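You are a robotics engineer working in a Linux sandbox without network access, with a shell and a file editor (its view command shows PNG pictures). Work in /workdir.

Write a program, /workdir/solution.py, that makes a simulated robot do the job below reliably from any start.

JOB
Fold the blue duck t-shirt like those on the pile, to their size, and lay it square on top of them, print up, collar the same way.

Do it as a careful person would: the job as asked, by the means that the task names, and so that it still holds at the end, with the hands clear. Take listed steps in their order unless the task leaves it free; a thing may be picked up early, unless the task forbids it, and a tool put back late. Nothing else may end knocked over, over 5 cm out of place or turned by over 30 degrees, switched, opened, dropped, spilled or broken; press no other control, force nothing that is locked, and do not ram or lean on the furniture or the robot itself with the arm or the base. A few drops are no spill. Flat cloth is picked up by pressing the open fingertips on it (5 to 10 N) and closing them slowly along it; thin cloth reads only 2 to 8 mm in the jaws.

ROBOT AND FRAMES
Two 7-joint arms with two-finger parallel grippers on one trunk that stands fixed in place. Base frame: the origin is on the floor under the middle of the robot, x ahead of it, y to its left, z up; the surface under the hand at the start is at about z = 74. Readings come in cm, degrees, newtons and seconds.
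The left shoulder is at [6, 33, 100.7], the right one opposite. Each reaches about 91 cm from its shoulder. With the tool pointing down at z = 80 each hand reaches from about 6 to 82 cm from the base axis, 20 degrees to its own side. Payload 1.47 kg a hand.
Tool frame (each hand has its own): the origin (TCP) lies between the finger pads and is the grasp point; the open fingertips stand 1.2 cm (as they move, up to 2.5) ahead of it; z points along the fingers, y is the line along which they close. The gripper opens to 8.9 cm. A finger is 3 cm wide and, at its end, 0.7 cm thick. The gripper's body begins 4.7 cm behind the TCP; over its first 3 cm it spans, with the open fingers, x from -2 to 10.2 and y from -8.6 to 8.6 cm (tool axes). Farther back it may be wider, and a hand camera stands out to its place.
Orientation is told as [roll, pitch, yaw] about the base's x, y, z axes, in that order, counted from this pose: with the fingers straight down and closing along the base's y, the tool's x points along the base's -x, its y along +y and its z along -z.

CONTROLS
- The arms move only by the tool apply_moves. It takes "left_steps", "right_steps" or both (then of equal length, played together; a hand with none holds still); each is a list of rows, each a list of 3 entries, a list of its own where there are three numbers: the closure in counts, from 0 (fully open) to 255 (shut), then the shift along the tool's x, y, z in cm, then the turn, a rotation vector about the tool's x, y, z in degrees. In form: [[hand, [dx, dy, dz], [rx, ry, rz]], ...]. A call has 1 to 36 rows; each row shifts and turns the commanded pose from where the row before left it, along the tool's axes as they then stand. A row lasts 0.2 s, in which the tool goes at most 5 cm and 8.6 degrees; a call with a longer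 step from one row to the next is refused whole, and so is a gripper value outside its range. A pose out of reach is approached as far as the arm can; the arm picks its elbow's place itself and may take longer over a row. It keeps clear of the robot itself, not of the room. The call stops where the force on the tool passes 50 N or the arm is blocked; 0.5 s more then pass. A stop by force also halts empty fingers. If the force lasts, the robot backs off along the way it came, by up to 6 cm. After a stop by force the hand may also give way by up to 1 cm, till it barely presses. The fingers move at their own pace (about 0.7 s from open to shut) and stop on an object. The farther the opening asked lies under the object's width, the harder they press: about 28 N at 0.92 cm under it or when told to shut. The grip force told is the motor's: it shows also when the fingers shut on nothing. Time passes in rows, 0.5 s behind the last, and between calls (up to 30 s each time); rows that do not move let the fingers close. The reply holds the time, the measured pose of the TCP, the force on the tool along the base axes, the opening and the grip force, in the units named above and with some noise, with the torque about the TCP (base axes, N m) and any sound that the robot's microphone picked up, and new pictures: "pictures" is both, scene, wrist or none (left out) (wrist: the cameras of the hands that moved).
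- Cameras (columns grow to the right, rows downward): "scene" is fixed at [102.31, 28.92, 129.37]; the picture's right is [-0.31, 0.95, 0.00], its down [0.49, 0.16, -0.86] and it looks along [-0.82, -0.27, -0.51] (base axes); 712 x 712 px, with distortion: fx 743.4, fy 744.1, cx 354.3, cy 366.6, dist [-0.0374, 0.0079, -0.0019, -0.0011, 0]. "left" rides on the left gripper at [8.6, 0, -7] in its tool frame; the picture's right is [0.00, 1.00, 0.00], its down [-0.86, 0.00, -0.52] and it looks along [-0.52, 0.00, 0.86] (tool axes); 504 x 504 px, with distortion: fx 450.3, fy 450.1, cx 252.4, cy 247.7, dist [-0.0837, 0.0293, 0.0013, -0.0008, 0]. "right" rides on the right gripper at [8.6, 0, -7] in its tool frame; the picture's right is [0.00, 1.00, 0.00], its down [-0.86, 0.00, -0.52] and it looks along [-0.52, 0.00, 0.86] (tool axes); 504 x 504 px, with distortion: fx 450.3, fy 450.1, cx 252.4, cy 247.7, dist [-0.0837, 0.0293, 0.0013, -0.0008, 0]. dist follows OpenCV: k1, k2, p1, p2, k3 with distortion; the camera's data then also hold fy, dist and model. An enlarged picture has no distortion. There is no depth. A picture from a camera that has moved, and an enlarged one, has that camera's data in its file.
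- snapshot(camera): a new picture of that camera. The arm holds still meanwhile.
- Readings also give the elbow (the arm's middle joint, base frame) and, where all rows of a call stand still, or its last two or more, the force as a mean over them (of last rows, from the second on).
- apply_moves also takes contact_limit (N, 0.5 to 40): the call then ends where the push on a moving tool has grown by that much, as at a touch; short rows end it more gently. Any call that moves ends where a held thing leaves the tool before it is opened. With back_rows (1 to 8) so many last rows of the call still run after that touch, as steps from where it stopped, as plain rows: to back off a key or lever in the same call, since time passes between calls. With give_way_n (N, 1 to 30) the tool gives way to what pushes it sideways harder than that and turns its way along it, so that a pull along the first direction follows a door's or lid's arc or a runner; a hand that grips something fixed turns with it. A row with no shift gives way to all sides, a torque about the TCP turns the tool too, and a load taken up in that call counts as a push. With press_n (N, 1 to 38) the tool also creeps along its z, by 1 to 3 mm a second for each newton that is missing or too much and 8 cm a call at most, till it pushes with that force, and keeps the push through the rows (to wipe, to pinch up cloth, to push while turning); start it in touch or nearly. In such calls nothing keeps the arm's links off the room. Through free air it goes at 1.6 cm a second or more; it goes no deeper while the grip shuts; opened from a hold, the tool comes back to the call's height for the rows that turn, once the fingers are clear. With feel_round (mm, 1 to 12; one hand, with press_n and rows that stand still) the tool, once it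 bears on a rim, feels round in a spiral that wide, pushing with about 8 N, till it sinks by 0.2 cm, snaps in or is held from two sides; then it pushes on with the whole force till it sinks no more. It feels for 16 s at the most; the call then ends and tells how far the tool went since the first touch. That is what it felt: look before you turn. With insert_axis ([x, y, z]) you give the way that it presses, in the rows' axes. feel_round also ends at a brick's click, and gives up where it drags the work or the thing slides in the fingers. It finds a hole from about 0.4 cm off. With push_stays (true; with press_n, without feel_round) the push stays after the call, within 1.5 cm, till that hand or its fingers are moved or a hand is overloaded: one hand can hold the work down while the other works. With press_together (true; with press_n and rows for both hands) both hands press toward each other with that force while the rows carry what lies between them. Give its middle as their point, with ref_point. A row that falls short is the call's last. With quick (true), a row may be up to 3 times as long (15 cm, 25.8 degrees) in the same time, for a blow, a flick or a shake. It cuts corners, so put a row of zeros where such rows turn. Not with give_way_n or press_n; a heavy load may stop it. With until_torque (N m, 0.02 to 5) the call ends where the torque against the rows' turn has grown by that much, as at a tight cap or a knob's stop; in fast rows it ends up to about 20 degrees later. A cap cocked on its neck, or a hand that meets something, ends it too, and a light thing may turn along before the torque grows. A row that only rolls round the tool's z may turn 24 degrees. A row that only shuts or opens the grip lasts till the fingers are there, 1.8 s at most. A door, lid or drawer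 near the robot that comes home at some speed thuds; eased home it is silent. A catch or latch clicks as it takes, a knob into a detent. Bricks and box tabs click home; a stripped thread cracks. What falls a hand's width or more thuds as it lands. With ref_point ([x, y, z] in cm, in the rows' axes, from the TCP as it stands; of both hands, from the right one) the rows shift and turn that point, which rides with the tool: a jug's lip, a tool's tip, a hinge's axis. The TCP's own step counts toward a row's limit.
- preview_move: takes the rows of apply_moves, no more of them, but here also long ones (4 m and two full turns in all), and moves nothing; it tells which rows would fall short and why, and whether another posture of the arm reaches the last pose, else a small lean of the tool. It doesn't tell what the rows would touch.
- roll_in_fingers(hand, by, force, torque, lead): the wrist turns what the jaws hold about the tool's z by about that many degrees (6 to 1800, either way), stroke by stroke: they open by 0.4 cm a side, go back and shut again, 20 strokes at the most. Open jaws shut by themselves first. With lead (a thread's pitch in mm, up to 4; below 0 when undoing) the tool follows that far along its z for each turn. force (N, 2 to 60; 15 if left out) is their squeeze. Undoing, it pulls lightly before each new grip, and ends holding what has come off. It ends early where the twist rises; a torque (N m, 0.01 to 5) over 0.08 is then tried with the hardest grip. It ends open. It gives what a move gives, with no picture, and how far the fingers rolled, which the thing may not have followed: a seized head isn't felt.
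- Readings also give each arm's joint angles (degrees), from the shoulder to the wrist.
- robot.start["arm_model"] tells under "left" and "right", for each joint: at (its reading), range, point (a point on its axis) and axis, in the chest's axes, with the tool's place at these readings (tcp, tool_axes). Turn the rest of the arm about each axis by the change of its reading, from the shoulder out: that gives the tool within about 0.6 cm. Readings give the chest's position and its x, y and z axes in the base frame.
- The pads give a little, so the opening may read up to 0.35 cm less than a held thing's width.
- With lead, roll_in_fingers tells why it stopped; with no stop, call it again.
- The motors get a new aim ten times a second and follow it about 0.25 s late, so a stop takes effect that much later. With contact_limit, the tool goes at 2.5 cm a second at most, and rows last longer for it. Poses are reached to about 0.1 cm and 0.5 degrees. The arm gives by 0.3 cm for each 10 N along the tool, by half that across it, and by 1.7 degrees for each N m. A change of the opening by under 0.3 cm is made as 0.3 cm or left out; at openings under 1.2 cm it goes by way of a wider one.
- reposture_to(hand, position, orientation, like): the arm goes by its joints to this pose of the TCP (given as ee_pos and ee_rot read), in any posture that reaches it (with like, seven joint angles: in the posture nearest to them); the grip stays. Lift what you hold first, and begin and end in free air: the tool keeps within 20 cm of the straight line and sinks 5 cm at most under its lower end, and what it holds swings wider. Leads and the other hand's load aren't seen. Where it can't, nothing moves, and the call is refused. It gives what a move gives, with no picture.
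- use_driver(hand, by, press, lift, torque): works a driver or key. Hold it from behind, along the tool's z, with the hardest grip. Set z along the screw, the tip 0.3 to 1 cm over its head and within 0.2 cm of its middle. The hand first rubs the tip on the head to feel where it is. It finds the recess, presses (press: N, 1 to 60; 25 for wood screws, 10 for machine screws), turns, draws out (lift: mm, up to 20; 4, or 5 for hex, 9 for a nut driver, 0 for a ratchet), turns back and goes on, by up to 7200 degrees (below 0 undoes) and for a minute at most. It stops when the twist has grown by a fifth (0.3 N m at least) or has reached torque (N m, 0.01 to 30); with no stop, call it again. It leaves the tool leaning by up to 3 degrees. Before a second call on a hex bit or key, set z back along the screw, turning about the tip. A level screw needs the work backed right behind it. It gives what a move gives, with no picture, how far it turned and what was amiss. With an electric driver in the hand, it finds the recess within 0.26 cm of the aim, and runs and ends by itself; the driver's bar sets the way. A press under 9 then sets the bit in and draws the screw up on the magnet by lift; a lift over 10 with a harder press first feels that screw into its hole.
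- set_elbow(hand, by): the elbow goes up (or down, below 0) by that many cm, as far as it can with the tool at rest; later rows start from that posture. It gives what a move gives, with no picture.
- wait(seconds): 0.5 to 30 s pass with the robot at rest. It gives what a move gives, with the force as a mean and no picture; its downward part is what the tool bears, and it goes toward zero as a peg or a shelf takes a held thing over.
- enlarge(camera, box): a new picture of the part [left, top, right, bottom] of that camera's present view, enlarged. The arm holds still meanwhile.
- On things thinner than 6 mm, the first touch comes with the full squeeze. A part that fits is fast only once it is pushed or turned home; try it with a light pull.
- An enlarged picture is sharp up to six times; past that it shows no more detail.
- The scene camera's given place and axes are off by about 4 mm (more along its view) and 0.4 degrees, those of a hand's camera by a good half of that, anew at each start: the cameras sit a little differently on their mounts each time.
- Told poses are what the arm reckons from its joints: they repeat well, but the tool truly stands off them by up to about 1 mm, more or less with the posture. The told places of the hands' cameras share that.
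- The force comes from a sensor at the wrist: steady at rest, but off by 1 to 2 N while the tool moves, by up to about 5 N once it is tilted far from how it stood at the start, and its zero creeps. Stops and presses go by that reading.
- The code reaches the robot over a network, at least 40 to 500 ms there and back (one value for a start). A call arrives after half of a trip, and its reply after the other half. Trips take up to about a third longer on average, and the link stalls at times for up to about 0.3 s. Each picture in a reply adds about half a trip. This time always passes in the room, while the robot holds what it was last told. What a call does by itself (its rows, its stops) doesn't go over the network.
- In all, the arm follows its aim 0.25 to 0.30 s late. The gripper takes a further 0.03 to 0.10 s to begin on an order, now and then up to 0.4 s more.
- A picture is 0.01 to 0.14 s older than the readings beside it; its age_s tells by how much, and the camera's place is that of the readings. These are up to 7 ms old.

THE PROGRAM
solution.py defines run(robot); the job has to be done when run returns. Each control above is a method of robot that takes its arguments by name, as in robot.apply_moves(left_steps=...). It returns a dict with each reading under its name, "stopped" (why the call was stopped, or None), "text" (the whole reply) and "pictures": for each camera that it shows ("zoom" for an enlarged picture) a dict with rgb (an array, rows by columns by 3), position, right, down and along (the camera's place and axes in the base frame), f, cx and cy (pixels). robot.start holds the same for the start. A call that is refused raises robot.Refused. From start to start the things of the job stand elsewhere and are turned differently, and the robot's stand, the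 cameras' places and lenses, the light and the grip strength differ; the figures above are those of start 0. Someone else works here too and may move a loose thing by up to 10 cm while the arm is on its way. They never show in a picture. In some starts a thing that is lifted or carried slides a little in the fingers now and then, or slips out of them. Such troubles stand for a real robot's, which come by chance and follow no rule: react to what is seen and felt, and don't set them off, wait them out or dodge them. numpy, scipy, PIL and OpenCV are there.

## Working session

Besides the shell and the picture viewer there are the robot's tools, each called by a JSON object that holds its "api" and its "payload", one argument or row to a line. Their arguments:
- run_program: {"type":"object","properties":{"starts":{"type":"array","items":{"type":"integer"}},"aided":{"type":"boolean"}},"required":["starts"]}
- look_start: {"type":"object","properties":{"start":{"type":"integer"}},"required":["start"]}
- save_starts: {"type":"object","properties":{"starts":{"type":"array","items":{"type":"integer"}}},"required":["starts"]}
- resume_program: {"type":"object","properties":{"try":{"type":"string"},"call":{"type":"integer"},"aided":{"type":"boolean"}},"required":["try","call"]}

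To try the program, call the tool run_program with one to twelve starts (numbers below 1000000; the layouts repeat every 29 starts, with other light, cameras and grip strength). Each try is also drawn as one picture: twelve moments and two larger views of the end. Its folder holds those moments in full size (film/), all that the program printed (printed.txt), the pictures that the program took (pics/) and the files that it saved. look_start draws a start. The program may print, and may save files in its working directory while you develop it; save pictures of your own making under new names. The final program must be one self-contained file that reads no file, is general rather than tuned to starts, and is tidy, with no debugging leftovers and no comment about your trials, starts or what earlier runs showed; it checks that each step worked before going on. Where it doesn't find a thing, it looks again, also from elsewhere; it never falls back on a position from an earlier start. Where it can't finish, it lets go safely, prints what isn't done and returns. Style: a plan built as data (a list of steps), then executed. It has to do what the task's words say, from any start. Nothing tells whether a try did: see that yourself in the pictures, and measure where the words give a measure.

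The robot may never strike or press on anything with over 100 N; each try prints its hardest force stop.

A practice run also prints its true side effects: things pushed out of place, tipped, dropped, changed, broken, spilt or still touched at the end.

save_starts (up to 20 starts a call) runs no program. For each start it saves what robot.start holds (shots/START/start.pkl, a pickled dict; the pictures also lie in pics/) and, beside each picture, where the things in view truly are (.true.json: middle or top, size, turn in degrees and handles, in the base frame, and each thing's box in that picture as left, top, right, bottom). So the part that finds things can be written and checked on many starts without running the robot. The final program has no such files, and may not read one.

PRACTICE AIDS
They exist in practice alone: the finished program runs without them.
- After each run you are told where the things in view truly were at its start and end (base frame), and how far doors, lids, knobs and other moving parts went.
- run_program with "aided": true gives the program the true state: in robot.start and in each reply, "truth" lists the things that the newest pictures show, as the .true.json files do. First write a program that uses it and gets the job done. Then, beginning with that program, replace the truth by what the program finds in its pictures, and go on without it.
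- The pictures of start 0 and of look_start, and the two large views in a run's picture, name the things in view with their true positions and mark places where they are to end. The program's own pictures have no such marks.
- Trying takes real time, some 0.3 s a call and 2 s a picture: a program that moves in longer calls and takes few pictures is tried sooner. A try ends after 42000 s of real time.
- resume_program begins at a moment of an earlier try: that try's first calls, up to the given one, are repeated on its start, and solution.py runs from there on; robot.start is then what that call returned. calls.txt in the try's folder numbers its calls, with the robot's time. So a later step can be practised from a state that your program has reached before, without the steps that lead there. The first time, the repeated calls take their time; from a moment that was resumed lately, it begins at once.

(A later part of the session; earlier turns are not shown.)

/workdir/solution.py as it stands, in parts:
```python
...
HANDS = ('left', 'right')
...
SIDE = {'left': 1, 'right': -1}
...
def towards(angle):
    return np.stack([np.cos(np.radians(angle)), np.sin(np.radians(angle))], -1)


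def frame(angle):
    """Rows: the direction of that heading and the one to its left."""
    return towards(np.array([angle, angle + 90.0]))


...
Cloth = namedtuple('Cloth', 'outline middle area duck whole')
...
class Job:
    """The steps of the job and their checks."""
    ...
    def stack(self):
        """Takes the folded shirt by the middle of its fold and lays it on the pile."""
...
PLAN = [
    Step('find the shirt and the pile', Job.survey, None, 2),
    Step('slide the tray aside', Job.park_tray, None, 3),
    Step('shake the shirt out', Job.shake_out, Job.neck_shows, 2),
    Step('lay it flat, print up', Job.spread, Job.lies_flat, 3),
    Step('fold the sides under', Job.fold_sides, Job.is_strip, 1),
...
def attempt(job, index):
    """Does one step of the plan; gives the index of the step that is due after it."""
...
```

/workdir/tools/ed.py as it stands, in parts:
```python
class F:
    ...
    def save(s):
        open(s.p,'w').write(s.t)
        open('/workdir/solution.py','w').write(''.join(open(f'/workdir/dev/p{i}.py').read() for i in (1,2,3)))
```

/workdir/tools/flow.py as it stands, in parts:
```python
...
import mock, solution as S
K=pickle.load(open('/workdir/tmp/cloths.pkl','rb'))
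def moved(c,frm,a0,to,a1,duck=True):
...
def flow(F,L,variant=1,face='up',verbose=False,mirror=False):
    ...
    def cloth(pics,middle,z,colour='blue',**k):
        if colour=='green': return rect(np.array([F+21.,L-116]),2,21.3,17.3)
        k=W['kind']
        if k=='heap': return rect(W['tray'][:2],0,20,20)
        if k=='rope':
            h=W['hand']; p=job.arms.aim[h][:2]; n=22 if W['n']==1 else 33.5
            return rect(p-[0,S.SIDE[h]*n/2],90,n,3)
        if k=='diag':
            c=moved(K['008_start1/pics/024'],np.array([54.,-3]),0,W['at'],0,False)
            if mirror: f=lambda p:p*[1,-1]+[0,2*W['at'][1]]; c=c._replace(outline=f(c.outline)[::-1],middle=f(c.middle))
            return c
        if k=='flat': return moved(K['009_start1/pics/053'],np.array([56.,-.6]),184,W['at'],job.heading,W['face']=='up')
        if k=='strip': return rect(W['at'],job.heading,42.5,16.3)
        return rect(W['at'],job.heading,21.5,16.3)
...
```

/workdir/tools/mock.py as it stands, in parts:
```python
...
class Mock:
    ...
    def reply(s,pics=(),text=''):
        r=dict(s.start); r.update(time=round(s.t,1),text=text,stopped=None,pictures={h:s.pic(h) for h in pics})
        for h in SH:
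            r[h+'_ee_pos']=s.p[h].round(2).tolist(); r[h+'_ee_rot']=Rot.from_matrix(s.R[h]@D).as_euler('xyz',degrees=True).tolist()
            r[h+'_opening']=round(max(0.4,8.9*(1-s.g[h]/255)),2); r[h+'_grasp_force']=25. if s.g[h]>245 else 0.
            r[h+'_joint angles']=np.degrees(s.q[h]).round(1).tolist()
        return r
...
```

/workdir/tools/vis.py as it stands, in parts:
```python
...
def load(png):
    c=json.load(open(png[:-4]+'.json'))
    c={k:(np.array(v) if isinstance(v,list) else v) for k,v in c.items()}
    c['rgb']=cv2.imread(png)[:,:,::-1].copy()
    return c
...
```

```bash
cd /workdir; cat > dev/air.py <<'EOF'


def run(robot):
    import pickle
    G = globals()
    K = pickle.load(open('/workdir/tmp/cloths.pkl', 'rb')) if False else CLOTHS
    def moved(c, frm, a0, to, a1, duck=True):
        R = frame(a0).T @ frame(a1); f = lambda p: (np.array(p) - frm) @ R + to
        m = f(c[1]); return Cloth(f(c[0]), m, c[2], m + np.zeros((4000 if duck else 0, 2)), True)
    def rect(m, a, l, w, duck=True):
        t = np.linspace(-.5, .5, int(l * 4), endpoint=False); u = np.linspace(-.5, .5, int(w * 4), endpoint=False)
        P = np.concatenate([np.stack([t*l, -w/2+0*t], 1), np.stack([l/2+0*u, u*w], 1), np.stack([-t*l, w/2+0*t], 1), np.stack([-l/2+0*u, -u*w], 1)])
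        return Cloth(m + P @ frame(a), np.array(m, float), l * w * .96, m - 4 * towards(a) + np.zeros((4000 if duck else 0, 2)), True)
    job = Job(robot); job.variant = 1
    W = dict(kind='heap')
    i = 0; n = 0
    while i < 2 and n < 4: i = attempt(job, i); n += 1
    if i < 2: return
    real = find_cloth
    def cloth(pics, middle, z, colour='blue', **k):
        k = W['kind']
        if k == 'heap': return rect(job.tray[:2] + [0, 26], 0, 20, 20)
        if k == 'rope':
            h = W['hand']; p = job.arms.aim[h][:2]; n = 22 if W['n'] == 1 else 33.5
            return rect(p - [0, SIDE[h] * n / 2], 90, n, 3)
        if k == 'diag': return moved(K['diag'], np.array([54., -3]), 0, W['at'], 0, False)
        if k == 'flat': return moved(K['flat'], np.array([56., -.6]), 184, W['at'], job.heading)
        if k == 'strip': return rect(W['at'], job.heading, 42.5, 16.3)
        return rect(W['at'], job.heading, 21.5, 16.3)
    G['find_cloth'] = cloth
    job.place = job.tray[:2] + [0, 26]
    arms = job.arms
    arms.holding = lambda: [h for h in HANDS if arms.opening[h] == 0]
    rope = job.lay_rope
    def lay_rope(h, *a): W.update(kind='rope', hand=h, n=W.get('n', 0) + 1); return rope(h, *a)
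    job.lay_rope = lay_rope
    look = job.look
    def look2(*a):
        name = sys._getframe(1).f_code.co_name
        k = {'shake_out': 'diag', 'spread': 'flat', 'fold_sides': 'strip', 'fold_half': 'packet', 'stack': 'packet'}.get(name)
        if k: W.update(kind=k, at=job.place.copy())
        return look(*a)
    job.look = look2
    n = 0
    while i < len(PLAN) - 1 and n < 8: i = attempt(job, i); n += 1
    print('air done', i, n, arms.reply['time'])
EOF
python3 - <<'EOF'
import pickle,numpy as np
K=pickle.load(open('/workdir/tmp/cloths.pkl','rb'))
def pack(c): return [np.round(c[0],2).tolist(),np.round(c[1],2).tolist(),float(c[2])]
C={'diag':pack(K['008_start1/pics/024']),'flat':pack(K['009_start1/pics/053'])}
src=''.join(open(f'/workdir/dev/p{i}.py').read() for i in (1,2,3))+'\nCLOTHS='+repr(C)+open('/workdir/dev/air.py').read().replace("pickle.load(open('/workdir/tmp/cloths.pkl', 'rb')) if False else ","").replace("    import pickle\n","")
open('/workdir/solution.py','w').write(src)
EOF
python3 -c "import ast;ast.parse(open('/workdir/solution.py').read())"
```

```text
(no output)
```

{"api": "run_program", "payload": {
  "starts": [0,2,3,5,16,20]
}}

```text
start 0: the program ran to its end; ended at 193 s after 98 calls; force stops 0; side effects: none; picture: runs/017_start0/film.png
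truly, at the start (base frame, cm): blue duck t-shirt middle [55.1, 8.5, 77.5], its own corners (two of the hem, then the upper outer ends) [[58.9, 6.3, 74.6], [53.0, 6.4, 74.5], [47.1, 3.9, 74.5], [59.2, 12.9, 74.5]], the middle of its top edge [49.2, 9.0, 76.6], 20% lying open; washing tray middle [55.2, 7.4, 77.2], turned -80.0 degrees
truly, at the end (base frame, cm): blue duck t-shirt middle [55.1, -41.4, 77.2], its own corners (two of the hem, then the upper outer ends) [[58.6, -44.3, 74.6], [52.8, -43.2, 74.5], [46.5, -44.6, 74.6], [60.1, -37.9, 74.5]], the middle of its top edge [49.0, -38.8, 75.5], 21% lying open; folded green t-shirt middle [54.1, -73.5, 77.1], turned -89.0 degrees; folded red t-shirt middle [54.0, -74.3, 75.0], turned -91.0 degrees
air done 7 5 192.4

start 2: the program ran to its end; ended at 231 s after 98 calls; force stops 0; side effects: none; picture: runs/017_start2/film.png
truly, at the start (base frame, cm): blue duck t-shirt middle [66.5, -5.9, 77.5], its own corners (two of the hem, then the upper outer ends) [[68.8, -9.5, 74.6], [63.7, -6.6, 74.5], [57.3, -6.1, 74.5], [72.3, -3.9, 74.5]], the middle of its top edge [61.6, -2.6, 76.6], 20% lying open
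truly, at the end (base frame, cm): blue duck t-shirt middle [58.8, -51.8, 77.2], its own corners (two of the hem, then the upper outer ends) [[62.3, -54.7, 74.6], [56.5, -53.6, 74.5], [50.1, -54.8, 74.6], [63.9, -48.3, 74.5]], the middle of its top edge [53.1, -48.9, 75.5], 21% lying open; folded green t-shirt middle [64.1, -83.5, 77.1], turned -89.0 degrees; folded red t-shirt middle [64.0, -84.4, 75.0], turned -91.0 degrees
air done 7 5 230.1

start 3: the program ran to its end; ended at 223 s after 99 calls; force stops 0; side effects: none; picture: runs/017_start3/film.png
truly, at the start (base frame, cm): blue duck t-shirt middle [50.7, -21.6, 77.5], its own corners (two of the hem, then the upper outer ends) [[54.9, -22.8, 74.6], [49.1, -24.1, 74.5], [44.0, -27.9, 74.5], [53.7, -16.3, 74.5]], the middle of its top edge [44.9, -22.4, 76.6], 20% lying open; washing tray middle [51.0, -22.6, 77.2], turned -67.0 degrees
truly, at the end (base frame, cm): blue duck t-shirt middle [51.0, -58.9, 77.4], its own corners (two of the hem, then the upper outer ends) [[54.4, -61.7, 74.6], [48.6, -60.6, 74.5], [42.4, -62.1, 74.6], [55.9, -55.3, 74.5]], the middle of its top edge [45.2, -56.6, 76.1], 20% lying open; folded green t-shirt middle [49.1, -98.5, 77.1], turned -89.0 degrees; folded red t-shirt middle [49.0, -99.3, 75.0], turned -91.0 degrees
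air done 7 5 222.3

start 5: the program ran to its end; ended at 223 s after 99 calls; force stops 0; side effects: none; picture: runs/017_start5/film.png
truly, at the start (base frame, cm): blue duck t-shirt middle [57.2, -12.1, 77.5], its own corners (two of the hem, then the upper outer ends) [[60.7, -14.6, 74.6], [54.8, -13.9, 74.5], [48.8, -15.9, 74.5], [61.7, -8.1, 74.5]], the middle of its top edge [51.4, -11.0, 76.6], 20% lying open; washing tray middle [57.1, -13.2, 77.2], turned -86.0 degrees
truly, at the end (base frame, cm): blue duck t-shirt middle [56.7, -59.0, 77.4], its own corners (two of the hem, then the upper outer ends) [[60.2, -61.8, 74.5], [54.4, -60.7, 74.5], [48.1, -62.1, 74.6], [61.6, -55.4, 74.5]], the middle of its top edge [50.8, -56.8, 75.9], 20% lying open; folded green t-shirt middle [59.0, -98.5, 77.1], turned -89.0 degrees; folded red t-shirt middle [58.9, -99.3, 75.0], turned -91.0 degrees
air done 7 5 221.9

start 16: the program ran to its end; ended at 205 s after 98 calls; force stops 0; side effects: none; picture: runs/017_start16/film.png
truly, at the start (base frame, cm): blue duck t-shirt middle [42.4, -11.3, 77.5], its own corners (two of the hem, then the upper outer ends) [[46.5, -12.8, 74.6], [40.6, -13.6, 74.5], [35.2, -17.0, 74.5], [45.8, -6.2, 74.5]], the middle of its top edge [36.5, -11.6, 76.6], 20% lying open; washing tray middle [42.6, -12.3, 77.2], turned -71.0 degrees
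truly, at the end (base frame, cm): blue duck t-shirt middle [42.2, -56.3, 77.3], its own corners (two of the hem, then the upper outer ends) [[45.7, -59.1, 74.6], [39.9, -58.0, 74.5], [33.6, -59.4, 74.6], [47.2, -52.7, 74.5]], the middle of its top edge [36.5, -54.0, 75.7], 21% lying open; folded green t-shirt middle [39.1, -88.5, 77.1], turned -89.0 degrees; folded red t-shirt middle [39.0, -89.3, 75.0], turned -91.0 degrees
air done 7 5 205.1

start 20: the program ran to its end; ended at 256 s after 99 calls; force stops 0; side effects: none; picture: runs/017_start20/film.png
truly, at the start (base frame, cm): blue duck t-shirt middle [44.3, 17.8, 77.5], its own corners (two of the hem, then the upper outer ends) [[48.1, 15.6, 74.6], [42.2, 15.7, 74.5], [36.3, 13.3, 74.5], [48.5, 22.2, 74.5]], the middle of its top edge [38.5, 18.4, 76.6], 20% lying open; washing tray middle [44.4, 16.7, 77.2], turned -81.0 degrees
truly, at the end (base frame, cm): blue duck t-shirt middle [44.6, -30.9, 77.3], its own corners (two of the hem, then the upper outer ends) [[48.0, -33.8, 74.6], [42.2, -32.7, 74.5], [35.9, -34.0, 74.6], [49.6, -27.3, 74.5]], the middle of its top edge [38.8, -28.6, 75.7], 21% lying open; folded green t-shirt middle [44.1, -63.5, 77.1], turned -89.0 degrees; folded red t-shirt middle [44.0, -64.3, 75.0], turned -91.0 degrees
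air done 7 5 254.0
```

```bash
cd /workdir; for s in 0 2 3 5 16 20; do echo "=== $s"; grep -v '^   *t=\|^  settle\|^   t=' runs/017_start$s/log.txt | cut -c1-230 | grep -v '^flat\|^neck\|^box\|^look\|^shoulders' ; done | head -220
```

```text
=== 0
STEP find the shirt and the pile t 0.0 real 0
tray [55.3, 8.1, -80.5] score 1.4
edges 33.3 42.9
pile 77.7 [54.0, -73.6] 1.7 21.3 17.5 0.2 1.0
pile at 78.3 [54.0, -73.6] 1.7 21.0 17.2
STEP slide the tray aside t 14.9 real 44
tray [55.3, 7.9, -80.5] score 1.2
tray [55.3, -42.6, -90.5] score 0.9
     stopped in row 9 (right hand): the force on the tool changed by as much as was asked; the commanded pose now lies on the row's line, as far along as the tool got
touch 74.0 [0.2, 0.1, 0.6]
STEP shake the shirt out t 49.1 real 367
tip left [56.8, 1.9] [-0.5, -0.9]
span 24.1
tip right [56.8, -11.5] [-0.5, 0.9]
span 34.2
STEP lay it flat, print up t 99.3 real 505
choose spread 576 120 cost 13.4 strain 0.2 {} 1 11.9 [65.3, 19.9] (0, 0)
STEP fold the sides under t 122.4 real 567
choose fold_sides 144 120 cost 2.0 strain 0.9 {4: 0.6, 10: 0.3} 1 left 85 [56.3, 0.9]
STEP fold it in half t 145.3 real 633
choose fold_half 156 120 cost 3.3 strain 0.9 {14: 0.9} 85.0 [51.3, 0.9]
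STEP lay it on the pile t 169.8 real 700
choose stack 14 0 cost 0.0 strain 0.0 {} -270 0
stacked True [0.0, -0.0] 0.0
=== 2
STEP find the shirt and the pile t 0.0 real 0
tray [66.2, -7.0, -109.0] score 0.9
edges 43.2 32.2
pile 77.7 [63.8, -84.0] 2.1 21.4 17.5 0.2 1.0
pile at 78.3 [63.7, -83.9] 1.9 21.1 17.3
STEP slide the tray aside t 16.9 real 52
tray [66.4, -7.0, -108.5] score 0.9
tray [59.0, -53.5, -90.0] score 0.7
     stopped in row 9 (right hand): the force on the tool changed by as much as was asked; the commanded pose now lies on the row's line, as far along as the tool got
touch 74.0 [-0.4, 0.0, 0.3]
STEP shake the shirt out t 61.2 real 405
tip left [57.5, -9.0] [-0.5, -0.9]
span 24.1
tip right [57.5, -11.5] [-0.5, 0.9]
span 34.2
STEP lay it flat, print up t 119.2 real 563
choose spread 576 120 cost 16.6 strain 0.7 {11: 0.7} 1 11.9 [75.2, 5.0] (0, 0)
STEP fold the sides under t 145.4 real 637
choose fold_sides 144 120 cost 2.9 strain 1.4 {4: 0.6, 10: 0.8} 1 left 85 [57.2, 2.0]
STEP fold it in half t 174.4 real 715
choose fold_half 156 120 cost 3.1 strain 1.5 {14: 1.5} 85.0 [55.2, -1.0]
STEP lay it on the pile t 201.9 real 789
choose stack 14 0 cost 0.0 strain 0.0 {} -270 0
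stacked True [-0.0, 0.0] 0.0
=== 3
STEP find the shirt and the pile t 0.0 real 0
tray [51.1, -22.6, -66.5] score 1.1
edges 27.8 17.3
pile 77.7 [48.8, -98.6] 1.9 21.4 17.5 0.2 1.0
pile at 78.3 [48.7, -98.5] 1.9 21.1 17.2
STEP slide the tray aside t 15.8 real 47
tray [51.1, -22.6, -66.5] score 1.3
tray [50.9, -60.2, -90.0] score 0.9
     stopped in row 9 (right hand): the force on the tool changed by as much as was asked; the commanded pose now lies on the row's line, as far along as the tool got
touch 74.0 [0.0, 0.7, 0.6]
STEP shake the shirt out t 55.3 real 350
tip left [51.3, -10.0] [-0.5, -0.9]
span 24.1
tip right [51.3, -13.2] [-0.5, 0.9]
span 34.2
STEP lay it flat, print up t 112.8 real 503
choose spread 576 120 cost 7.7 strain 0.0 {} 1 -3.1 [67.8, -1.7] (0, 0)
STEP fold the sides under t 139.8 real 574
choose fold_sides 144 120 cost 7.2 strain 1.3 {10: 0.5, 11: 0.6} 1 left 85 [56.8, -7.7]
STEP fold it in half t 167.7 real 651
choose fold_half 156 120 cost 3.4 strain 1.2 {14: 1.2} 85.0 [51.8, -4.7]
STEP lay it on the pile t 193.6 real 720
choose stack 14 0 cost 0.0 strain 0.0 {} -270 0
stacked True [-0.0, 0.0] 0.0
=== 5
STEP find the shirt and the pile t 0.0 real 0
tray [57.2, -13.0, -86.0] score 1.5
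edges 38.2 17.3
pile 77.7 [58.9, -98.6] 2.1 21.3 17.4 0.3 1.0
pile at 78.3 [58.8, -98.4] 2.2 21.1 17.2
STEP slide the tray aside t 18.8 real 55
tray [57.2, -13.2, -85.5] score 1.3
tray [56.8, -60.2, -90.0] score 0.9
     stopped in row 9 (right hand): the force on the tool changed by as much as was asked; the commanded pose now lies on the row's line, as far along as the tool got
touch 74.0 [-0.2, 0.1, 0.3]
STEP shake the shirt out t 56.4 real 352
tip left [57.5, -10.0] [-0.5, -0.9]
span 24.1
tip right [57.5, -13.2] [-0.5, 0.9]
span 34.2
STEP lay it flat, print up t 111.8 real 500
choose spread 576 120 cost 12.0 strain 0.0 {} 1 11.9 [70.2, 2.3] (0, 0)
STEP fold the sides under t 139.7 real 575
choose fold_sides 144 120 cost 5.5 strain 1.1 {3: 0.4, 11: 0.5} 1 left 85 [58.2, -7.7]
STEP fold it in half t 167.7 real 653
choose fold_half 156 120 cost 3.3 strain 1.7 {14: 1.7} 85.0 [53.2, -7.7]
STEP lay it on the pile t 193.4 real 720
choose stack 14 0 cost 0.0 strain 2.4 {10: 0.4, 12: 2.0} -270 0
stacked True [-0.0, 0.0] 0.0
=== 16
STEP find the shirt and the pile t 0.0 real 0
tray [42.3, -12.1, -71.0] score 1.1
edges 17.4 27.5
pile 77.8 [38.8, -88.4] 2.0 21.6 17.7 0.2 1.0
pile at 78.3 [38.7, -88.3] 2.0 21.2 17.5
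STEP slide the tray aside t 16.3 real 47
tray [42.5, -12.1, -71.5] score 1.3
tray [42.1, -57.3, -90.0] score 0.9
     stopped in row 9 (right hand): the force on the tool changed by as much as was asked; the commanded pose now lies on the row's line, as far along as the tool got
touch 74.0 [-0.7, 0.7, -0.1]
STEP shake the shirt out t 48.7 real 330
tip left [49.5, -10.0] [-0.5, -0.9]
span 24.1
tip right [49.5, -11.5] [-0.5, 0.9]
span 34.2
STEP lay it flat, print up t 102.6 real 476
choose spread 576 120 cost 4.8 strain 0.0 {} 1 -3.1 [57.4, 1.2] (0, 0)
STEP fold the sides under t 127.8 real 545
choose fold_sides 144 120 cost 6.3 strain 0.0 {} -1 left 85 [58.4, 1.2]
STEP fold it in half t 154.3 real 621
choose fold_half 156 120 cost 3.1 strain 2.4 {14: 2.4} 85.0 [56.4, -1.8]
STEP lay it on the pile t 180.0 real 693
choose stack 14 0 cost 0.0 strain 0.0 {} -270 0
stacked True [-0.0, 0.0] 0.0
=== 20
STEP find the shirt and the pile t 0.0 real 0
tray [44.2, 16.9, -81.0] score 1.0
edges 22.8 52.4
pile 77.8 [43.8, -63.2] 1.9 21.3 17.5 0.2 1.0
pile at 78.3 [43.8, -63.1] 1.9 20.9 17.3
STEP slide the tray aside t 18.1 real 54
tray [44.2, 16.7, -81.0] score 1.4
tray [44.6, -31.9, -90.5] score 1.2
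     stopped in row 9 (right hand): the force on the tool changed by as much as was asked; the commanded pose now lies on the row's line, as far along as the tool got
touch 73.9 [-0.5, 0.1, 0.3]
STEP shake the shirt out t 66.3 real 404
tip left [49.5, 12.6] [-0.5, -0.9]
span 24.1
tip right [49.5, -2.9] [-0.5, 0.9]
span 34.2
STEP lay it flat, print up t 128.9 real 572
choose spread 576 120 cost 6.6 strain 3.5 {8: 3.5} 1 -63.1 [62.8, 10.6] (0, 1)
STEP fold the sides under t 161.3 real 658
choose fold_sides 216 120 cost 5.6 strain 3.4 {14: 3.4} -1 left 39 [48.8, 11.6]
STEP fold it in half t 192.3 real 741
choose fold_half 156 120 cost 5.7 strain 2.0 {3: 1.2, 4: 0.7} 9.0 [49.8, 5.6]
STEP lay it on the pile t 224.1 real 827
choose stack 14 0 cost 0.0 strain 0.8 {10: 0.8} -270 0
stacked True [0.0, 0.0] 0.0
```

```bash
cd /workdir; cat dev/p1.py dev/p2.py dev/p3.py > solution.py; grep -c "WARN\|out of reach\|refused" runs/017_start*/log.txt; grep -h "^     [a-z]" runs/017_start*/log.txt | cut -c1-100 | sort | uniq -c | sort -rn | head
```

```text
runs/017_start0/log.txt:0
runs/017_start16/log.txt:0
runs/017_start2/log.txt:0
runs/017_start20/log.txt:0
runs/017_start3/log.txt:0
runs/017_start5/log.txt:0
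      6      stopped in row 9 (right hand): the force on the tool changed by as much as was asked; the comma
```

{"api": "run_program", "payload": {
  "starts": [0,1,2,3,5,6,8,10,11,13,16,20]
}}

```text
start 0: the program ran to its end; ended at 291 s after 136 calls; force stops 0; side effects: none; picture: runs/018_start0/film.png
truly, at the start (base frame, cm): blue duck t-shirt middle [55.1, 8.5, 77.5], its own corners (two of the hem, then the upper outer ends) [[58.9, 6.3, 74.6], [53.0, 6.4, 74.5], [47.1, 3.9, 74.5], [59.2, 12.9, 74.5]], the middle of its top edge [49.2, 9.0, 76.6], 20% lying open; washing tray middle [55.2, 7.4, 77.2], turned -80.0 degrees
truly, at the end (base frame, cm): blue duck t-shirt middle [52.9, -72.9, 79.9], its own corners (two of the hem, then the upper outer ends) [[62.5, -68.2, 78.3], [62.5, -73.3, 78.9], [59.1, -68.9, 81.4], [57.2, -77.4, 79.9]], the middle of its top edge [62.7, -72.4, 80.6], 24% lying open

start 1: the program ran to its end; ended at 178 s after 76 calls; force stops 0; side effects: none; picture: runs/018_start1/film.png
truly, at the start (base frame, cm): blue duck t-shirt middle [56.1, -3.5, 77.5], its own corners (two of the hem, then the upper outer ends) [[60.1, -5.2, 74.6], [54.3, -5.8, 74.5], [48.8, -9.0, 74.5], [59.7, 1.4, 74.5]], the middle of its top edge [50.2, -3.7, 76.6], 20% lying open; washing tray middle [56.3, -4.6, 77.2], turned -73.0 degrees
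truly, at the end (base frame, cm): blue duck t-shirt middle [64.3, -3.6, 74.8], its own corners (two of the hem, then the upper outer ends) [[43.9, -5.0, 74.2], [55.6, -29.6, 75.2], [77.9, -11.4, 74.1], [63.6, 16.8, 75.6]], the middle of its top edge [76.4, 9.2, 74.2], 77% lying open
lay it flat, print up: the arms cannot reach that
lay it flat, print up: the arms cannot reach that
Not done: lay it flat, print up; fold the sides under; fold it in half; lay it on the pile; slide the tray back

start 2: the program ran to its end; ended at 313 s after 125 calls; force stops 0; side effects: none; picture: runs/018_start2/film.png
truly, at the start (base frame, cm): blue duck t-shirt middle [66.5, -5.9, 77.5], its own corners (two of the hem, then the upper outer ends) [[68.8, -9.5, 74.6], [63.7, -6.6, 74.5], [57.3, -6.1, 74.5], [72.3, -3.9, 74.5]], the middle of its top edge [61.6, -2.6, 76.6], 20% lying open
truly, at the end (base frame, cm): blue duck t-shirt middle [64.0, -83.6, 79.8], its own corners (two of the hem, then the upper outer ends) [[71.8, -82.0, 79.5], [73.8, -83.8, 78.8], [67.9, -81.7, 79.9], [67.5, -88.2, 80.0]], the middle of its top edge [75.3, -85.6, 81.3], 23% lying open

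start 3: the program ran to its end; ended at 274 s after 110 calls; force stops 0; side effects: none; picture: runs/018_start3/film.png
truly, at the start (base frame, cm): blue duck t-shirt middle [50.7, -21.6, 77.5], its own corners (two of the hem, then the upper outer ends) [[54.9, -22.8, 74.6], [49.1, -24.1, 74.5], [44.0, -27.9, 74.5], [53.7, -16.3, 74.5]], the middle of its top edge [44.9, -22.4, 76.6], 20% lying open; washing tray middle [51.0, -22.6, 77.2], turned -67.0 degrees
truly, at the end (base frame, cm): blue duck t-shirt middle [52.2, 3.4, 75.3], its own corners (two of the hem, then the upper outer ends) [[45.0, 13.6, 74.5], [56.3, 12.8, 74.9], [48.7, 9.3, 75.3], [56.6, 7.4, 76.2]], the middle of its top edge [53.2, 14.1, 74.2], 28% lying open
Not done: shake the shirt out; lay it flat, print up; fold the sides under; fold it in half; lay it on the pile; slide the tray back

start 5: the program ran to its end; ended at 183 s after 77 calls; force stops 0; side effects: none; picture: runs/018_start5/film.png
truly, at the start (base frame, cm): blue duck t-shirt middle [57.2, -12.1, 77.5], its own corners (two of the hem, then the upper outer ends) [[60.7, -14.6, 74.6], [54.8, -13.9, 74.5], [48.8, -15.9, 74.5], [61.7, -8.1, 74.5]], the middle of its top edge [51.4, -11.0, 76.6], 20% lying open; washing tray middle [57.1, -13.2, 77.2], turned -86.0 degrees
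truly, at the end (base frame, cm): blue duck t-shirt middle [48.9, -6.2, 74.9], its own corners (two of the hem, then the upper outer ends) [[66.6, 9.2, 74.2], [69.3, -21.3, 74.3], [39.7, -27.9, 74.1], [39.5, 14.3, 74.9]], the middle of its top edge [47.3, -5.6, 74.2], 68% lying open
Not done: shake the shirt out; lay it flat, print up; fold the sides under; fold it in half; lay it on the pile; slide the tray back

start 6: the program crashed; ended at 207 s after 96 calls; force stops 0; side effects: wr tee is still touched; picture: runs/018_start6/film.png
truly, at the start (base frame, cm): blue duck t-shirt middle [58.8, -15.1, 77.5], its own corners (two of the hem, then the upper outer ends) [[62.9, -16.6, 74.6], [57.0, -17.5, 74.5], [51.7, -21.0, 74.5], [62.0, -10.0, 74.5]], the middle of its top edge [52.9, -15.6, 76.6], 20% lying open; washing tray middle [59.0, -16.2, 77.2], turned -70.0 degrees
truly, at the end (base frame, cm): blue duck t-shirt middle [54.6, 20.7, 80.4], its own corners (two of the hem, then the upper outer ends) [[50.7, 14.6, 74.2], [55.7, 14.2, 74.2], [49.8, 19.1, 76.9], [58.7, 18.6, 75.6]], the middle of its top edge [56.0, 14.7, 74.2], 13% lying open
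shake the shirt out: a move was out of reach
Traceback (most recent call last):
  File "solution.py", line 1245, in attempt
    step.action(job)
    ~~~~~~~~~~~^^^^^
  File "solution.py", line 955, in shake_out
    self.take_tip(OTHER[hand], picture)
    ~~~~~~~~~~~~~^^^^^^^^^^^^^^^^^^^^^^
  File "solution.py", line 942, in take_tip
    arms.go(legs[2:])
    ~~~~~~~^^^^^^^^^^
  File "solution.py", line 286, in go
    raise Setback('a move was out of reach')
<run_path>.Setback: a move was out of reach

During handling of the above exception, another exception occurred:

Traceback (most recent call last):
  File "solution.py", line 1265, in run
    index = attempt(job, index)
  File "solution.py", line 1249, in attempt
    job.let_go()
    ~~~~~~~~~~^^
  File "solution.py", line 1217, in let_go
    arms.go([Leg({hand: tips_at(hand, pose[:2] + shift, z or pose[2], pose[3])
    ~~~~~~~^^^^^^^^^^^^^^^^^^^^^^^^^^^^^^^^^^^^^^^^^^^^^^^^^^^^^^^^^^^^^^^^^^^
  File "solution.py", line 286, in go
    raise Setback('a move was out of reach')
<run_path>.Setback: a move was out of reach

start 8: the program ran to its end; ended at 249 s after 100 calls; force stops 0; side effects: none; picture: runs/018_start8/film.png
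truly, at the start (base frame, cm): blue duck t-shirt middle [52.3, 2.4, 77.5], its own corners (two of the hem, then the upper outer ends) [[55.5, -0.5, 74.6], [49.7, 0.9, 74.5], [43.5, -0.3, 74.5], [57.2, 5.9, 74.5]], the middle of its top edge [46.6, 4.3, 76.6], 20% lying open; washing tray middle [52.1, 1.4, 77.2], turned -93.0 degrees
truly, at the end (base frame, cm): blue duck t-shirt middle [64.0, -1.5, 74.9], its own corners (two of the hem, then the upper outer ends) [[44.1, 1.3, 74.2], [55.0, -26.0, 75.0], [79.1, -9.4, 74.1], [62.5, 18.3, 74.1]], the middle of its top edge [76.3, 10.5, 74.2], 74% lying open
lay it flat, print up: the arms cannot reach that
lay it flat, print up: the arms cannot reach that
Not done: lay it flat, print up; fold the sides under; fold it in half; lay it on the pile; slide the tray back

start 10: the program ran to its end; ended at 231 s after 110 calls; force stops 0; side effects: none; picture: runs/018_start10/film.png
truly, at the start (base frame, cm): blue duck t-shirt middle [49.8, -13.9, 77.5], its own corners (two of the hem, then the upper outer ends) [[52.7, -17.1, 74.6], [47.1, -15.1, 74.5], [40.8, -15.6, 74.5], [55.1, -11.0, 74.5]], the middle of its top edge [44.4, -11.5, 76.6], 20% lying open; washing tray middle [49.5, -14.9, 77.2], turned -99.0 degrees
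truly, at the end (base frame, cm): blue duck t-shirt middle [56.8, 6.5, 75.3], its own corners (two of the hem, then the upper outer ends) [[52.2, 15.9, 75.9], [63.0, 15.1, 74.3], [52.7, 12.2, 75.2], [61.2, 12.2, 76.0]], the middle of its top edge [58.9, 16.7, 74.2], 27% lying open
Not done: shake the shirt out; lay it flat, print up; fold the sides under; fold it in half; lay it on the pile; slide the tray back

start 11: the program ran to its end; ended at 335 s after 136 calls; force stops 0; side effects: none; picture: runs/018_start11/film.png
truly, at the start (base frame, cm): blue duck t-shirt middle [60.3, -0.1, 77.5], its own corners (two of the hem, then the upper outer ends) [[62.6, -3.7, 74.6], [57.4, -0.9, 74.5], [51.1, -0.5, 74.5], [65.9, 2.0, 74.5]], the middle of its top edge [55.3, 3.1, 76.6], 20% lying open; washing tray middle [59.8, -1.1, 77.2], turned -108.0 degrees
truly, at the end (base frame, cm): blue duck t-shirt middle [53.7, -83.8, 79.9], its own corners (two of the hem, then the upper outer ends) [[63.6, -81.2, 79.3], [61.8, -85.3, 78.8], [57.7, -82.1, 80.0], [59.0, -89.8, 80.6]], the middle of its top edge [64.0, -85.8, 78.3], 25% lying open

start 13: the program crashed; ended at 214 s after 107 calls; force stops 0; side effects: wr tee is still touched; picture: runs/018_start13/film.png
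truly, at the start (base frame, cm): blue duck t-shirt middle [61.3, -0.9, 77.5], its own corners (two of the hem, then the upper outer ends) [[64.6, -3.7, 74.6], [58.8, -2.5, 74.5], [52.6, -3.9, 74.5], [66.1, 2.8, 74.5]], the middle of its top edge [55.6, 0.7, 76.6], 20% lying open; washing tray middle [61.1, -1.9, 77.2], turned -91.0 degrees
truly, at the end (base frame, cm): blue duck t-shirt middle [55.8, 21.5, 86.0], its own corners (two of the hem, then the upper outer ends) [[51.1, 23.8, 80.3], [60.2, 25.0, 82.1], [52.4, 22.6, 84.6], [60.4, 24.5, 87.6]], the middle of its top edge [57.9, 24.5, 81.9], 10% lying open
shake the shirt out: a move was out of reach
Traceback (most recent call last):
  File "solution.py", line 1245, in attempt
    step.action(job)
    ~~~~~~~~~~~^^^^^
  File "solution.py", line 955, in shake_out
    self.take_tip(OTHER[hand], picture)
    ~~~~~~~~~~~~~^^^^^^^^^^^^^^^^^^^^^^
  File "solution.py", line 942, in take_tip
    arms.go(legs[2:])
    ~~~~~~~^^^^^^^^^^
  File "solution.py", line 286, in go
    raise Setback('a move was out of reach')
<run_path>.Setback: a move was out of reach

During handling of the above exception, another exception occurred:

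Traceback (most recent call last):
  File "solution.py", line 1265, in run
    index = attempt(job, index)
  File "solution.py", line 1249, in attempt
    job.let_go()
    ~~~~~~~~~~^^
  File "solution.py", line 1217, in let_go
    arms.go([Leg({hand: tips_at(hand, pose[:2] + shift, z or pose[2], pose[3])
    ~~~~~~~^^^^^^^^^^^^^^^^^^^^^^^^^^^^^^^^^^^^^^^^^^^^^^^^^^^^^^^^^^^^^^^^^^^
  File "solution.py", line 286, in go
    raise Setback('a move was out of reach')
<run_path>.Setback: a move was out of reach

start 16: the program ran to its end; ended at 164 s after 77 calls; force stops 0; side effects: none; picture: runs/018_start16/film.png
truly, at the start (base frame, cm): blue duck t-shirt middle [42.4, -11.3, 77.5], its own corners (two of the hem, then the upper outer ends) [[46.5, -12.8, 74.6], [40.6, -13.6, 74.5], [35.2, -17.0, 74.5], [45.8, -6.2, 74.5]], the middle of its top edge [36.5, -11.6, 76.6], 20% lying open; washing tray middle [42.6, -12.3, 77.2], turned -71.0 degrees
truly, at the end (base frame, cm): blue duck t-shirt middle [41.0, -7.6, 75.2], its own corners (two of the hem, then the upper outer ends) [[54.6, -8.9, 74.2], [35.3, -29.2, 74.2], [45.3, -25.3, 74.1], [37.5, 20.0, 74.9]], the middle of its top edge [46.1, -0.6, 74.2], 36% lying open
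Not done: shake the shirt out; lay it flat, print up; fold the sides under; fold it in half; lay it on the pile; slide the tray back

start 20: the program ran to its end; ended at 307 s after 116 calls; force stops 0; side effects: none; picture: runs/018_start20/film.png
truly, at the start (base frame, cm): blue duck t-shirt middle [44.3, 17.8, 77.5], its own corners (two of the hem, then the upper outer ends) [[48.1, 15.6, 74.6], [42.2, 15.7, 74.5], [36.3, 13.3, 74.5], [48.5, 22.2, 74.5]], the middle of its top edge [38.5, 18.4, 76.6], 20% lying open; washing tray middle [44.4, 16.7, 77.2], turned -81.0 degrees
truly, at the end (base frame, cm): blue duck t-shirt middle [41.2, -62.8, 80.0], its own corners (two of the hem, then the upper outer ends) [[50.7, -60.6, 78.5], [48.1, -66.3, 79.3], [46.3, -58.5, 81.2], [47.5, -65.4, 78.7]], the middle of its top edge [52.1, -63.2, 78.3], 25% lying open
```

```bash
cd /workdir; for s in 0 2 11 20; do echo "=== $s"; grep -v '^   *t=\|^  settle\|^   t=' runs/018_start$s/log.txt | cut -c1-260 ; done | head -260
```

```text
=== 0
variant 1
STEP find the shirt and the pile t 0.0 real 0
tray [55.3, 8.1, -80.5] score 1.4
edges 33.3 42.7
pile 77.7 [54.0, -73.6] 1.7 21.3 17.4 0.2 1.0
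pile at 78.3 [54.0, -73.6] 1.6 21.0 17.2
STEP slide the tray aside t 15.7 real 64
tray [55.1, 7.9, -80.5] score 1.2
tray [55.5, -42.6, -90.0] score 0.9
     stopped in row 9 (right hand): the force on the tool changed by as much as was asked; the commanded pose now lies on the row's line, as far along as the tool got
touch 74.0 [0.3, 0.0, 0.3]
STEP shake the shirt out t 51.1 real 668
look [55.0, -41.7] area 243 duck 0 True
tip left [58.3, -2.1] [-0.3, -1.0]
span 20.9
tip right [59.4, -15.1] [-0.1, 1.0]
span 37.4
look [46.9, -4.6] area 716 duck 0 True
neck 28.9 [57.3, -17.7] -82.6
STEP shake the shirt out t 105.7 real 3787
look [46.9, -4.7] area 701 duck 0 True
tip left [50.8, -5.0] [-0.3, -1.0]
span 19.4
tip right [51.3, -22.4] [-0.1, 1.0]
span 44.2
look [46.5, -2.5] area 867 duck 2 True
neck 0.1 [54.3, 11.1] 46.4
STEP lay it flat, print up t 165.1 real 6760
shoulders [43.4, 17.1] [60.5, 0.4] (np.float64(72.42038386033119), np.float64(7.5)) (np.float64(22.01141812402379), np.float64(7.5)) span 21.8 flip 0
choose spread 576 120 cost 13.4 strain 0.2 {} 1 14.6 [65.3, 19.9] (0, 0)
look [59.6, 6.8] area 1313 duck 58 True
neck 0.2 [68.7, 26.5] 69.0
flat 65.9 skew -3.1 sides [[-15.5, -15.3, -15.3, -15.3], [15.3, 15.4, 15.4, 15.3]] 8 ends [-42.6, -42.3, -42.2, -42.4, -42.4, -42.3, -42.3] 7 sleeves [-17.6, 19.4]
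STEP fold the sides under t 189.2 real 7392
choose fold_sides 144 120 cost 1.9 strain 1.3 {4: 0.6, 10: 0.7} 1 left 85 [56.3, 0.9]
look [57.3, 0.3] area 650 duck 60 True
box [57.5, 1.0] 84.0 42.5 15.5 bulge 1.3 fill 1.0 notch 0.2 [21.2, 0.4] duck [7.3, -0.6]
STEP fold it in half t 217.9 real 8325
choose fold_half 156 120 cost 3.2 strain 2.0 {14: 2.0} 84.0 [54.3, -2.1]
look [55.8, 6.8] area 371 duck 59 True
box [55.8, 6.7] 84.1 21.8 18.1 bulge 1.4 fill 0.9 notch 0.2 [10.9, 0.3] duck [-3.9, -0.5]
STEP lay it on the pile t 246.0 real 8829
choose stack 14 0 cost 0.0 strain 0.0 {} -270 0
look [53.6, -73.2] area 346 duck 39 True
box [53.6, -73.0] -0.8 21.6 17.3 bulge 0.9 fill 0.9 notch 1.6 [10.7, 0.3] duck [-4.7, 0.6]
stacked False [-0.4, 0.5] -2.4
STEP slide the tray back t 269.0 real 9182
tray [55.5, -42.6, -89.5] score 0.9
tray [54.9, 8.5, -80.5] score 1.2
=== 2
variant 2
STEP find the shirt and the pile t 0.0 real 0
tray [66.3, -7.0, -109.5] score 0.8
edges 43.2 32.2
pile 77.7 [63.8, -84.0] 1.9 21.4 17.5 0.2 1.0
pile at 78.3 [63.7, -83.9] 2.0 21.1 17.3
STEP slide the tray aside t 18.2 real 70
tray [66.5, -7.0, -108.5] score 0.9
tray [59.0, -53.3, -90.5] score 0.7
     stopped in row 9 (right hand): the force on the tool changed by as much as was asked; the commanded pose now lies on the row's line, as far along as the tool got
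touch 74.0 [-0.2, 0.2, 0.1]
STEP shake the shirt out t 59.2 real 638
look [58.4, -52.5] area 244 duck 0 True
tip left [59.9, -12.2] [-0.3, -1.0]
span 21.9
tip right [50.2, -15.9] [0.1, 1.0]
span 38.4
look [59.7, -4.7] area 1013 duck 0 True
neck 19.7 [75.7, -11.9] 3.9
STEP shake the shirt out t 121.0 real 3931
look [59.6, -4.7] area 995 duck 0 True
tip left [48.4, -11.0] [0.1, -1.0]
span 23.3
tip right [56.8, -18.7] [0.0, 1.0]
span 40.5
look [55.5, -6.0] area 810 duck 0 True
neck 0.2 [63.8, 5.9] 36.8
STEP lay it flat, print up t 184.7 real 6893
shoulders [53.7, 12.7] [68.7, -5.6] (np.float64(68.2637861439757), np.float64(7.5)) (np.float64(15.278631721328168), np.float64(7.5)) span 21.8 flip 0
choose spread 576 120 cost 16.6 strain 0.6 {11: 0.6} 1 20.6 [75.2, 5.2] (0, 0)
look [68.8, -7.3] area 1344 duck 59 True
neck 0.3 [79.0, 11.6] 62.7
flat 62.5 skew -0.2 sides [[-15.5, -15.4, -15.4, -15.4], [15.3, 15.3, 15.4, 15.5]] 8 ends [-42.7, -42.3, -42.3, -42.3, -42.6, -42.7, -42.7] 7 sleeves [-18.9, 22.2]
STEP fold the sides under t 214.0 real 7671
choose fold_sides 144 120 cost 3.2 strain 1.5 {4: 0.7, 10: 0.9} 1 left 85 [57.2, 2.2]
look [58.0, 1.7] area 664 duck 60 True
box [58.2, 2.6] 84.9 42.3 15.7 bulge 1.8 fill 1.0 notch 0.4 [21.0, 0.3] duck [7.0, -1.2]
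STEP fold it in half t 252.0 real 8659
box [58.2, 2.6] 84.9 42.3 15.7 bulge 1.8 fill 1.0 notch 0.4 [21.0, 0.3] duck [7.0, -1.2]
STEP lay it on the pile t 252.0 real 8659
choose stack 14 0 cost 0.0 strain 0.0 {} -270 0
look [64.0, -84.0] area 330 duck 41 True
box [64.6, -83.9] 4.1 22.2 15.8 bulge 0.6 fill 0.9 notch 8.8 [10.9, 1.2] duck [-4.3, -0.8]
stacked True [0.9, -0.0] 2.2
STEP slide the tray back t 281.3 real 9133
tray [58.8, -53.5, -90.0] score 0.7
tray [66.7, -7.2, -108.0] score 0.8
=== 11
variant 3
STEP find the shirt and the pile t 0.0 real 0
tray [59.9, -0.8, -107.5] score 1.4
edges 32.9 32.6
pile 77.8 [54.1, -83.5] 1.6 21.3 17.4 0.3 1.0
pile at 78.3 [54.0, -83.4] 1.6 21.0 17.2
STEP slide the tray aside t 17.0 real 68
tray [59.7, -0.8, -107.5] score 1.3
tray [57.6, -52.2, -89.5] score 0.9
     stopped in row 9 (right hand): the force on the tool changed by as much as was asked; the commanded pose now lies on the row's line, as far along as the tool got
touch 74.0 [-0.2, 0.7, 0.8]
STEP shake the shirt out t 59.3 real 738
look [57.0, -51.4] area 245 duck 0 True
tip left [57.7, -10.9] [-0.3, -1.0]
span 21.5
tip right [54.5, -19.7] [-0.1, 1.0]
span 41.5
look [45.7, -6.6] area 815 duck 0 True
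neck 9.5 [54.2, 4.4] 45.7
STEP shake the shirt out t 121.5 real 4263
look [45.7, -6.6] area 800 duck 0 True
tip left [48.6, -13.8] [-0.1, -1.0]
span 20.3
tip right [52.3, -19.8] [-0.3, 0.9]
span 41.9
look [44.5, -4.8] area 855 duck 0 True
neck 0.1 [53.3, 7.4] 40.7
STEP lay it flat, print up t 188.8 real 7604
shoulders [43.1, 14.3] [58.5, -3.8] (np.float64(70.05990618601845), np.float64(7.5)) (np.float64(15.424470760426516), np.float64(7.5)) span 21.8 flip 0
choose spread 576 120 cost 10.9 strain 0.3 {} 1 4.7 [72.9, 6.3] (0, 0)
look [62.0, -5.4] area 1341 duck 53 True
neck 0.1 [76.7, 10.5] 51.3
flat 47.3 skew -4.0 sides [[-15.7, -15.6, -15.6, -15.5], [15.6, 15.6, 15.6, 15.6]] 8 ends [-42.6, -42.5, -42.5, -42.6, -42.6, -42.6, -42.5] 7 sleeves [-18.4, 18.9]
STEP fold the sides under t 218.5 real 8214
choose fold_sides 144 120 cost 2.0 strain 1.6 {4: 0.8, 10: 0.8} 1 left 85 [55.9, 3.3]
look [56.5, 2.4] area 674 duck 62 True
box [56.8, 3.5] 85.6 42.8 16.2 bulge 0.7 fill 1.0 notch 0.7 [21.2, -0.2] duck [7.4, -0.2]
STEP fold it in half t 245.4 real 8667
choose fold_half 156 120 cost 3.2 strain 2.0 {14: 2.0} 85.6 [53.9, 0.3]
look [54.4, 8.8] area 374 duck 50 True
box [54.4, 9.2] 86.9 22.7 17.5 bulge 0.4 fill 0.9 notch 0.4 [11.4, -1.3] duck [-3.5, -0.7]
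STEP lay it on the pile t 278.1 real 9146
choose stack 14 0 cost 0.0 strain 0.0 {} -270 0
look [54.4, -83.8] area 356 duck 63 True
box [54.6, -83.9] -0.8 22.1 16.9 bulge 0.6 fill 1.0 notch 0.3 [11.1, -1.7] duck [-3.3, -0.3]
stacked True [0.6, -0.5] -2.4
STEP slide the tray back t 304.9 real 9435
tray [57.4, -52.4, -90.0] score 0.9
tray [59.7, -0.4, -107.5] score 1.4
=== 20
variant 3
STEP find the shirt and the pile t 0.0 real 0
tray [44.2, 16.9, -81.0] score 1.0
edges 22.8 52.3
pile 77.8 [43.8, -63.2] 1.9 21.3 17.5 0.2 1.0
pile at 78.3 [43.8, -63.2] 1.9 20.9 17.2
STEP slide the tray aside t 18.6 real 83
tray [44.2, 16.7, -81.0] score 1.4
tray [44.6, -32.0, -90.5] score 1.2
     stopped in row 9 (right hand): the force on the tool changed by as much as was asked; the commanded pose now lies on the row's line, as far along as the tool got
touch 73.9 [-0.4, 0.0, 0.1]
STEP shake the shirt out t 68.9 real 727
refused left [38.6, -17.0, 116.0, 123.1, 22.2, -41.6] it found no way there; nothing moved
look [44.2, -31.1] area 246 duck 0 True
tip left [50.8, 9.2] [-0.2, -1.0]
span 21.4
tip right [53.6, -10.0] [-0.2, 1.0]
span 40.8
look [44.6, 5.6] area 786 duck 0 True
neck 0.1 [52.8, 17.4] 38.9
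STEP lay it flat, print up t 135.6 real 3979
shoulders [42.8, 24.7] [57.4, 5.9] (np.float64(61.29689922598081), np.float64(7.5)) (np.float64(13.974611405462497), np.float64(7.5)) span 21.8 flip 0
choose spread 576 120 cost 8.3 strain 0.0 {} 1 -37.9 [66.8, 10.5] (0, 1)
look [49.9, 10.2] area 1344 duck 61 True
neck 0.2 [71.1, 10.4] -2.1
flat -1.2 skew 0.9 sides [[-15.4, -15.5, -15.3, -15.3], [15.5, 15.6, 15.5, 15.0]] 8 ends [-42.3, -42.0, -42.1, -42.2, -42.3, -42.2, -42.2] 7 sleeves [-23.8, 18.3]
STEP fold the sides under t 167.4 real 4740
choose fold_sides 216 120 cost 5.2 strain 0.0 {} -1 left 39 [48.8, 11.5]
look [47.9, 12.1] area 665 duck 49 True
box [48.4, 12.6] 38.7 42.4 16.2 bulge 0.6 fill 1.0 notch 1.1 [21.1, -0.1] duck [7.2, -0.1]
STEP fold it in half t 204.1 real 5968
choose fold_half 156 120 cost 5.8 strain 2.0 {3: 1.2, 4: 0.7} 8.7 [49.8, 5.5]
look [57.8, 7.6] area 375 duck 51 True
box [58.2, 7.6] 10.6 23.1 17.6 bulge 0.6 fill 0.9 notch 2.2 [11.0, 0.0] duck [-4.2, -0.3]
STEP lay it on the pile t 243.1 real 7274
choose stack 14 0 cost 0.0 strain 4.9 {8: 4.2, 10: 0.7} -270 0
look [41.8, -62.8] area 358 duck 50 True
box [41.7, -62.6] 0.9 22.5 17.2 bulge 0.9 fill 0.9 notch 2.8 [11.0, -1.6] duck [-4.3, -0.4]
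stacked False [-2.1, 0.6] -1.1
STEP slide the tray back t 273.4 real 8386
tray [44.6, -32.0, -90.5] score 1.2
tray [44.2, 16.9, -81.0] score 1.1
```

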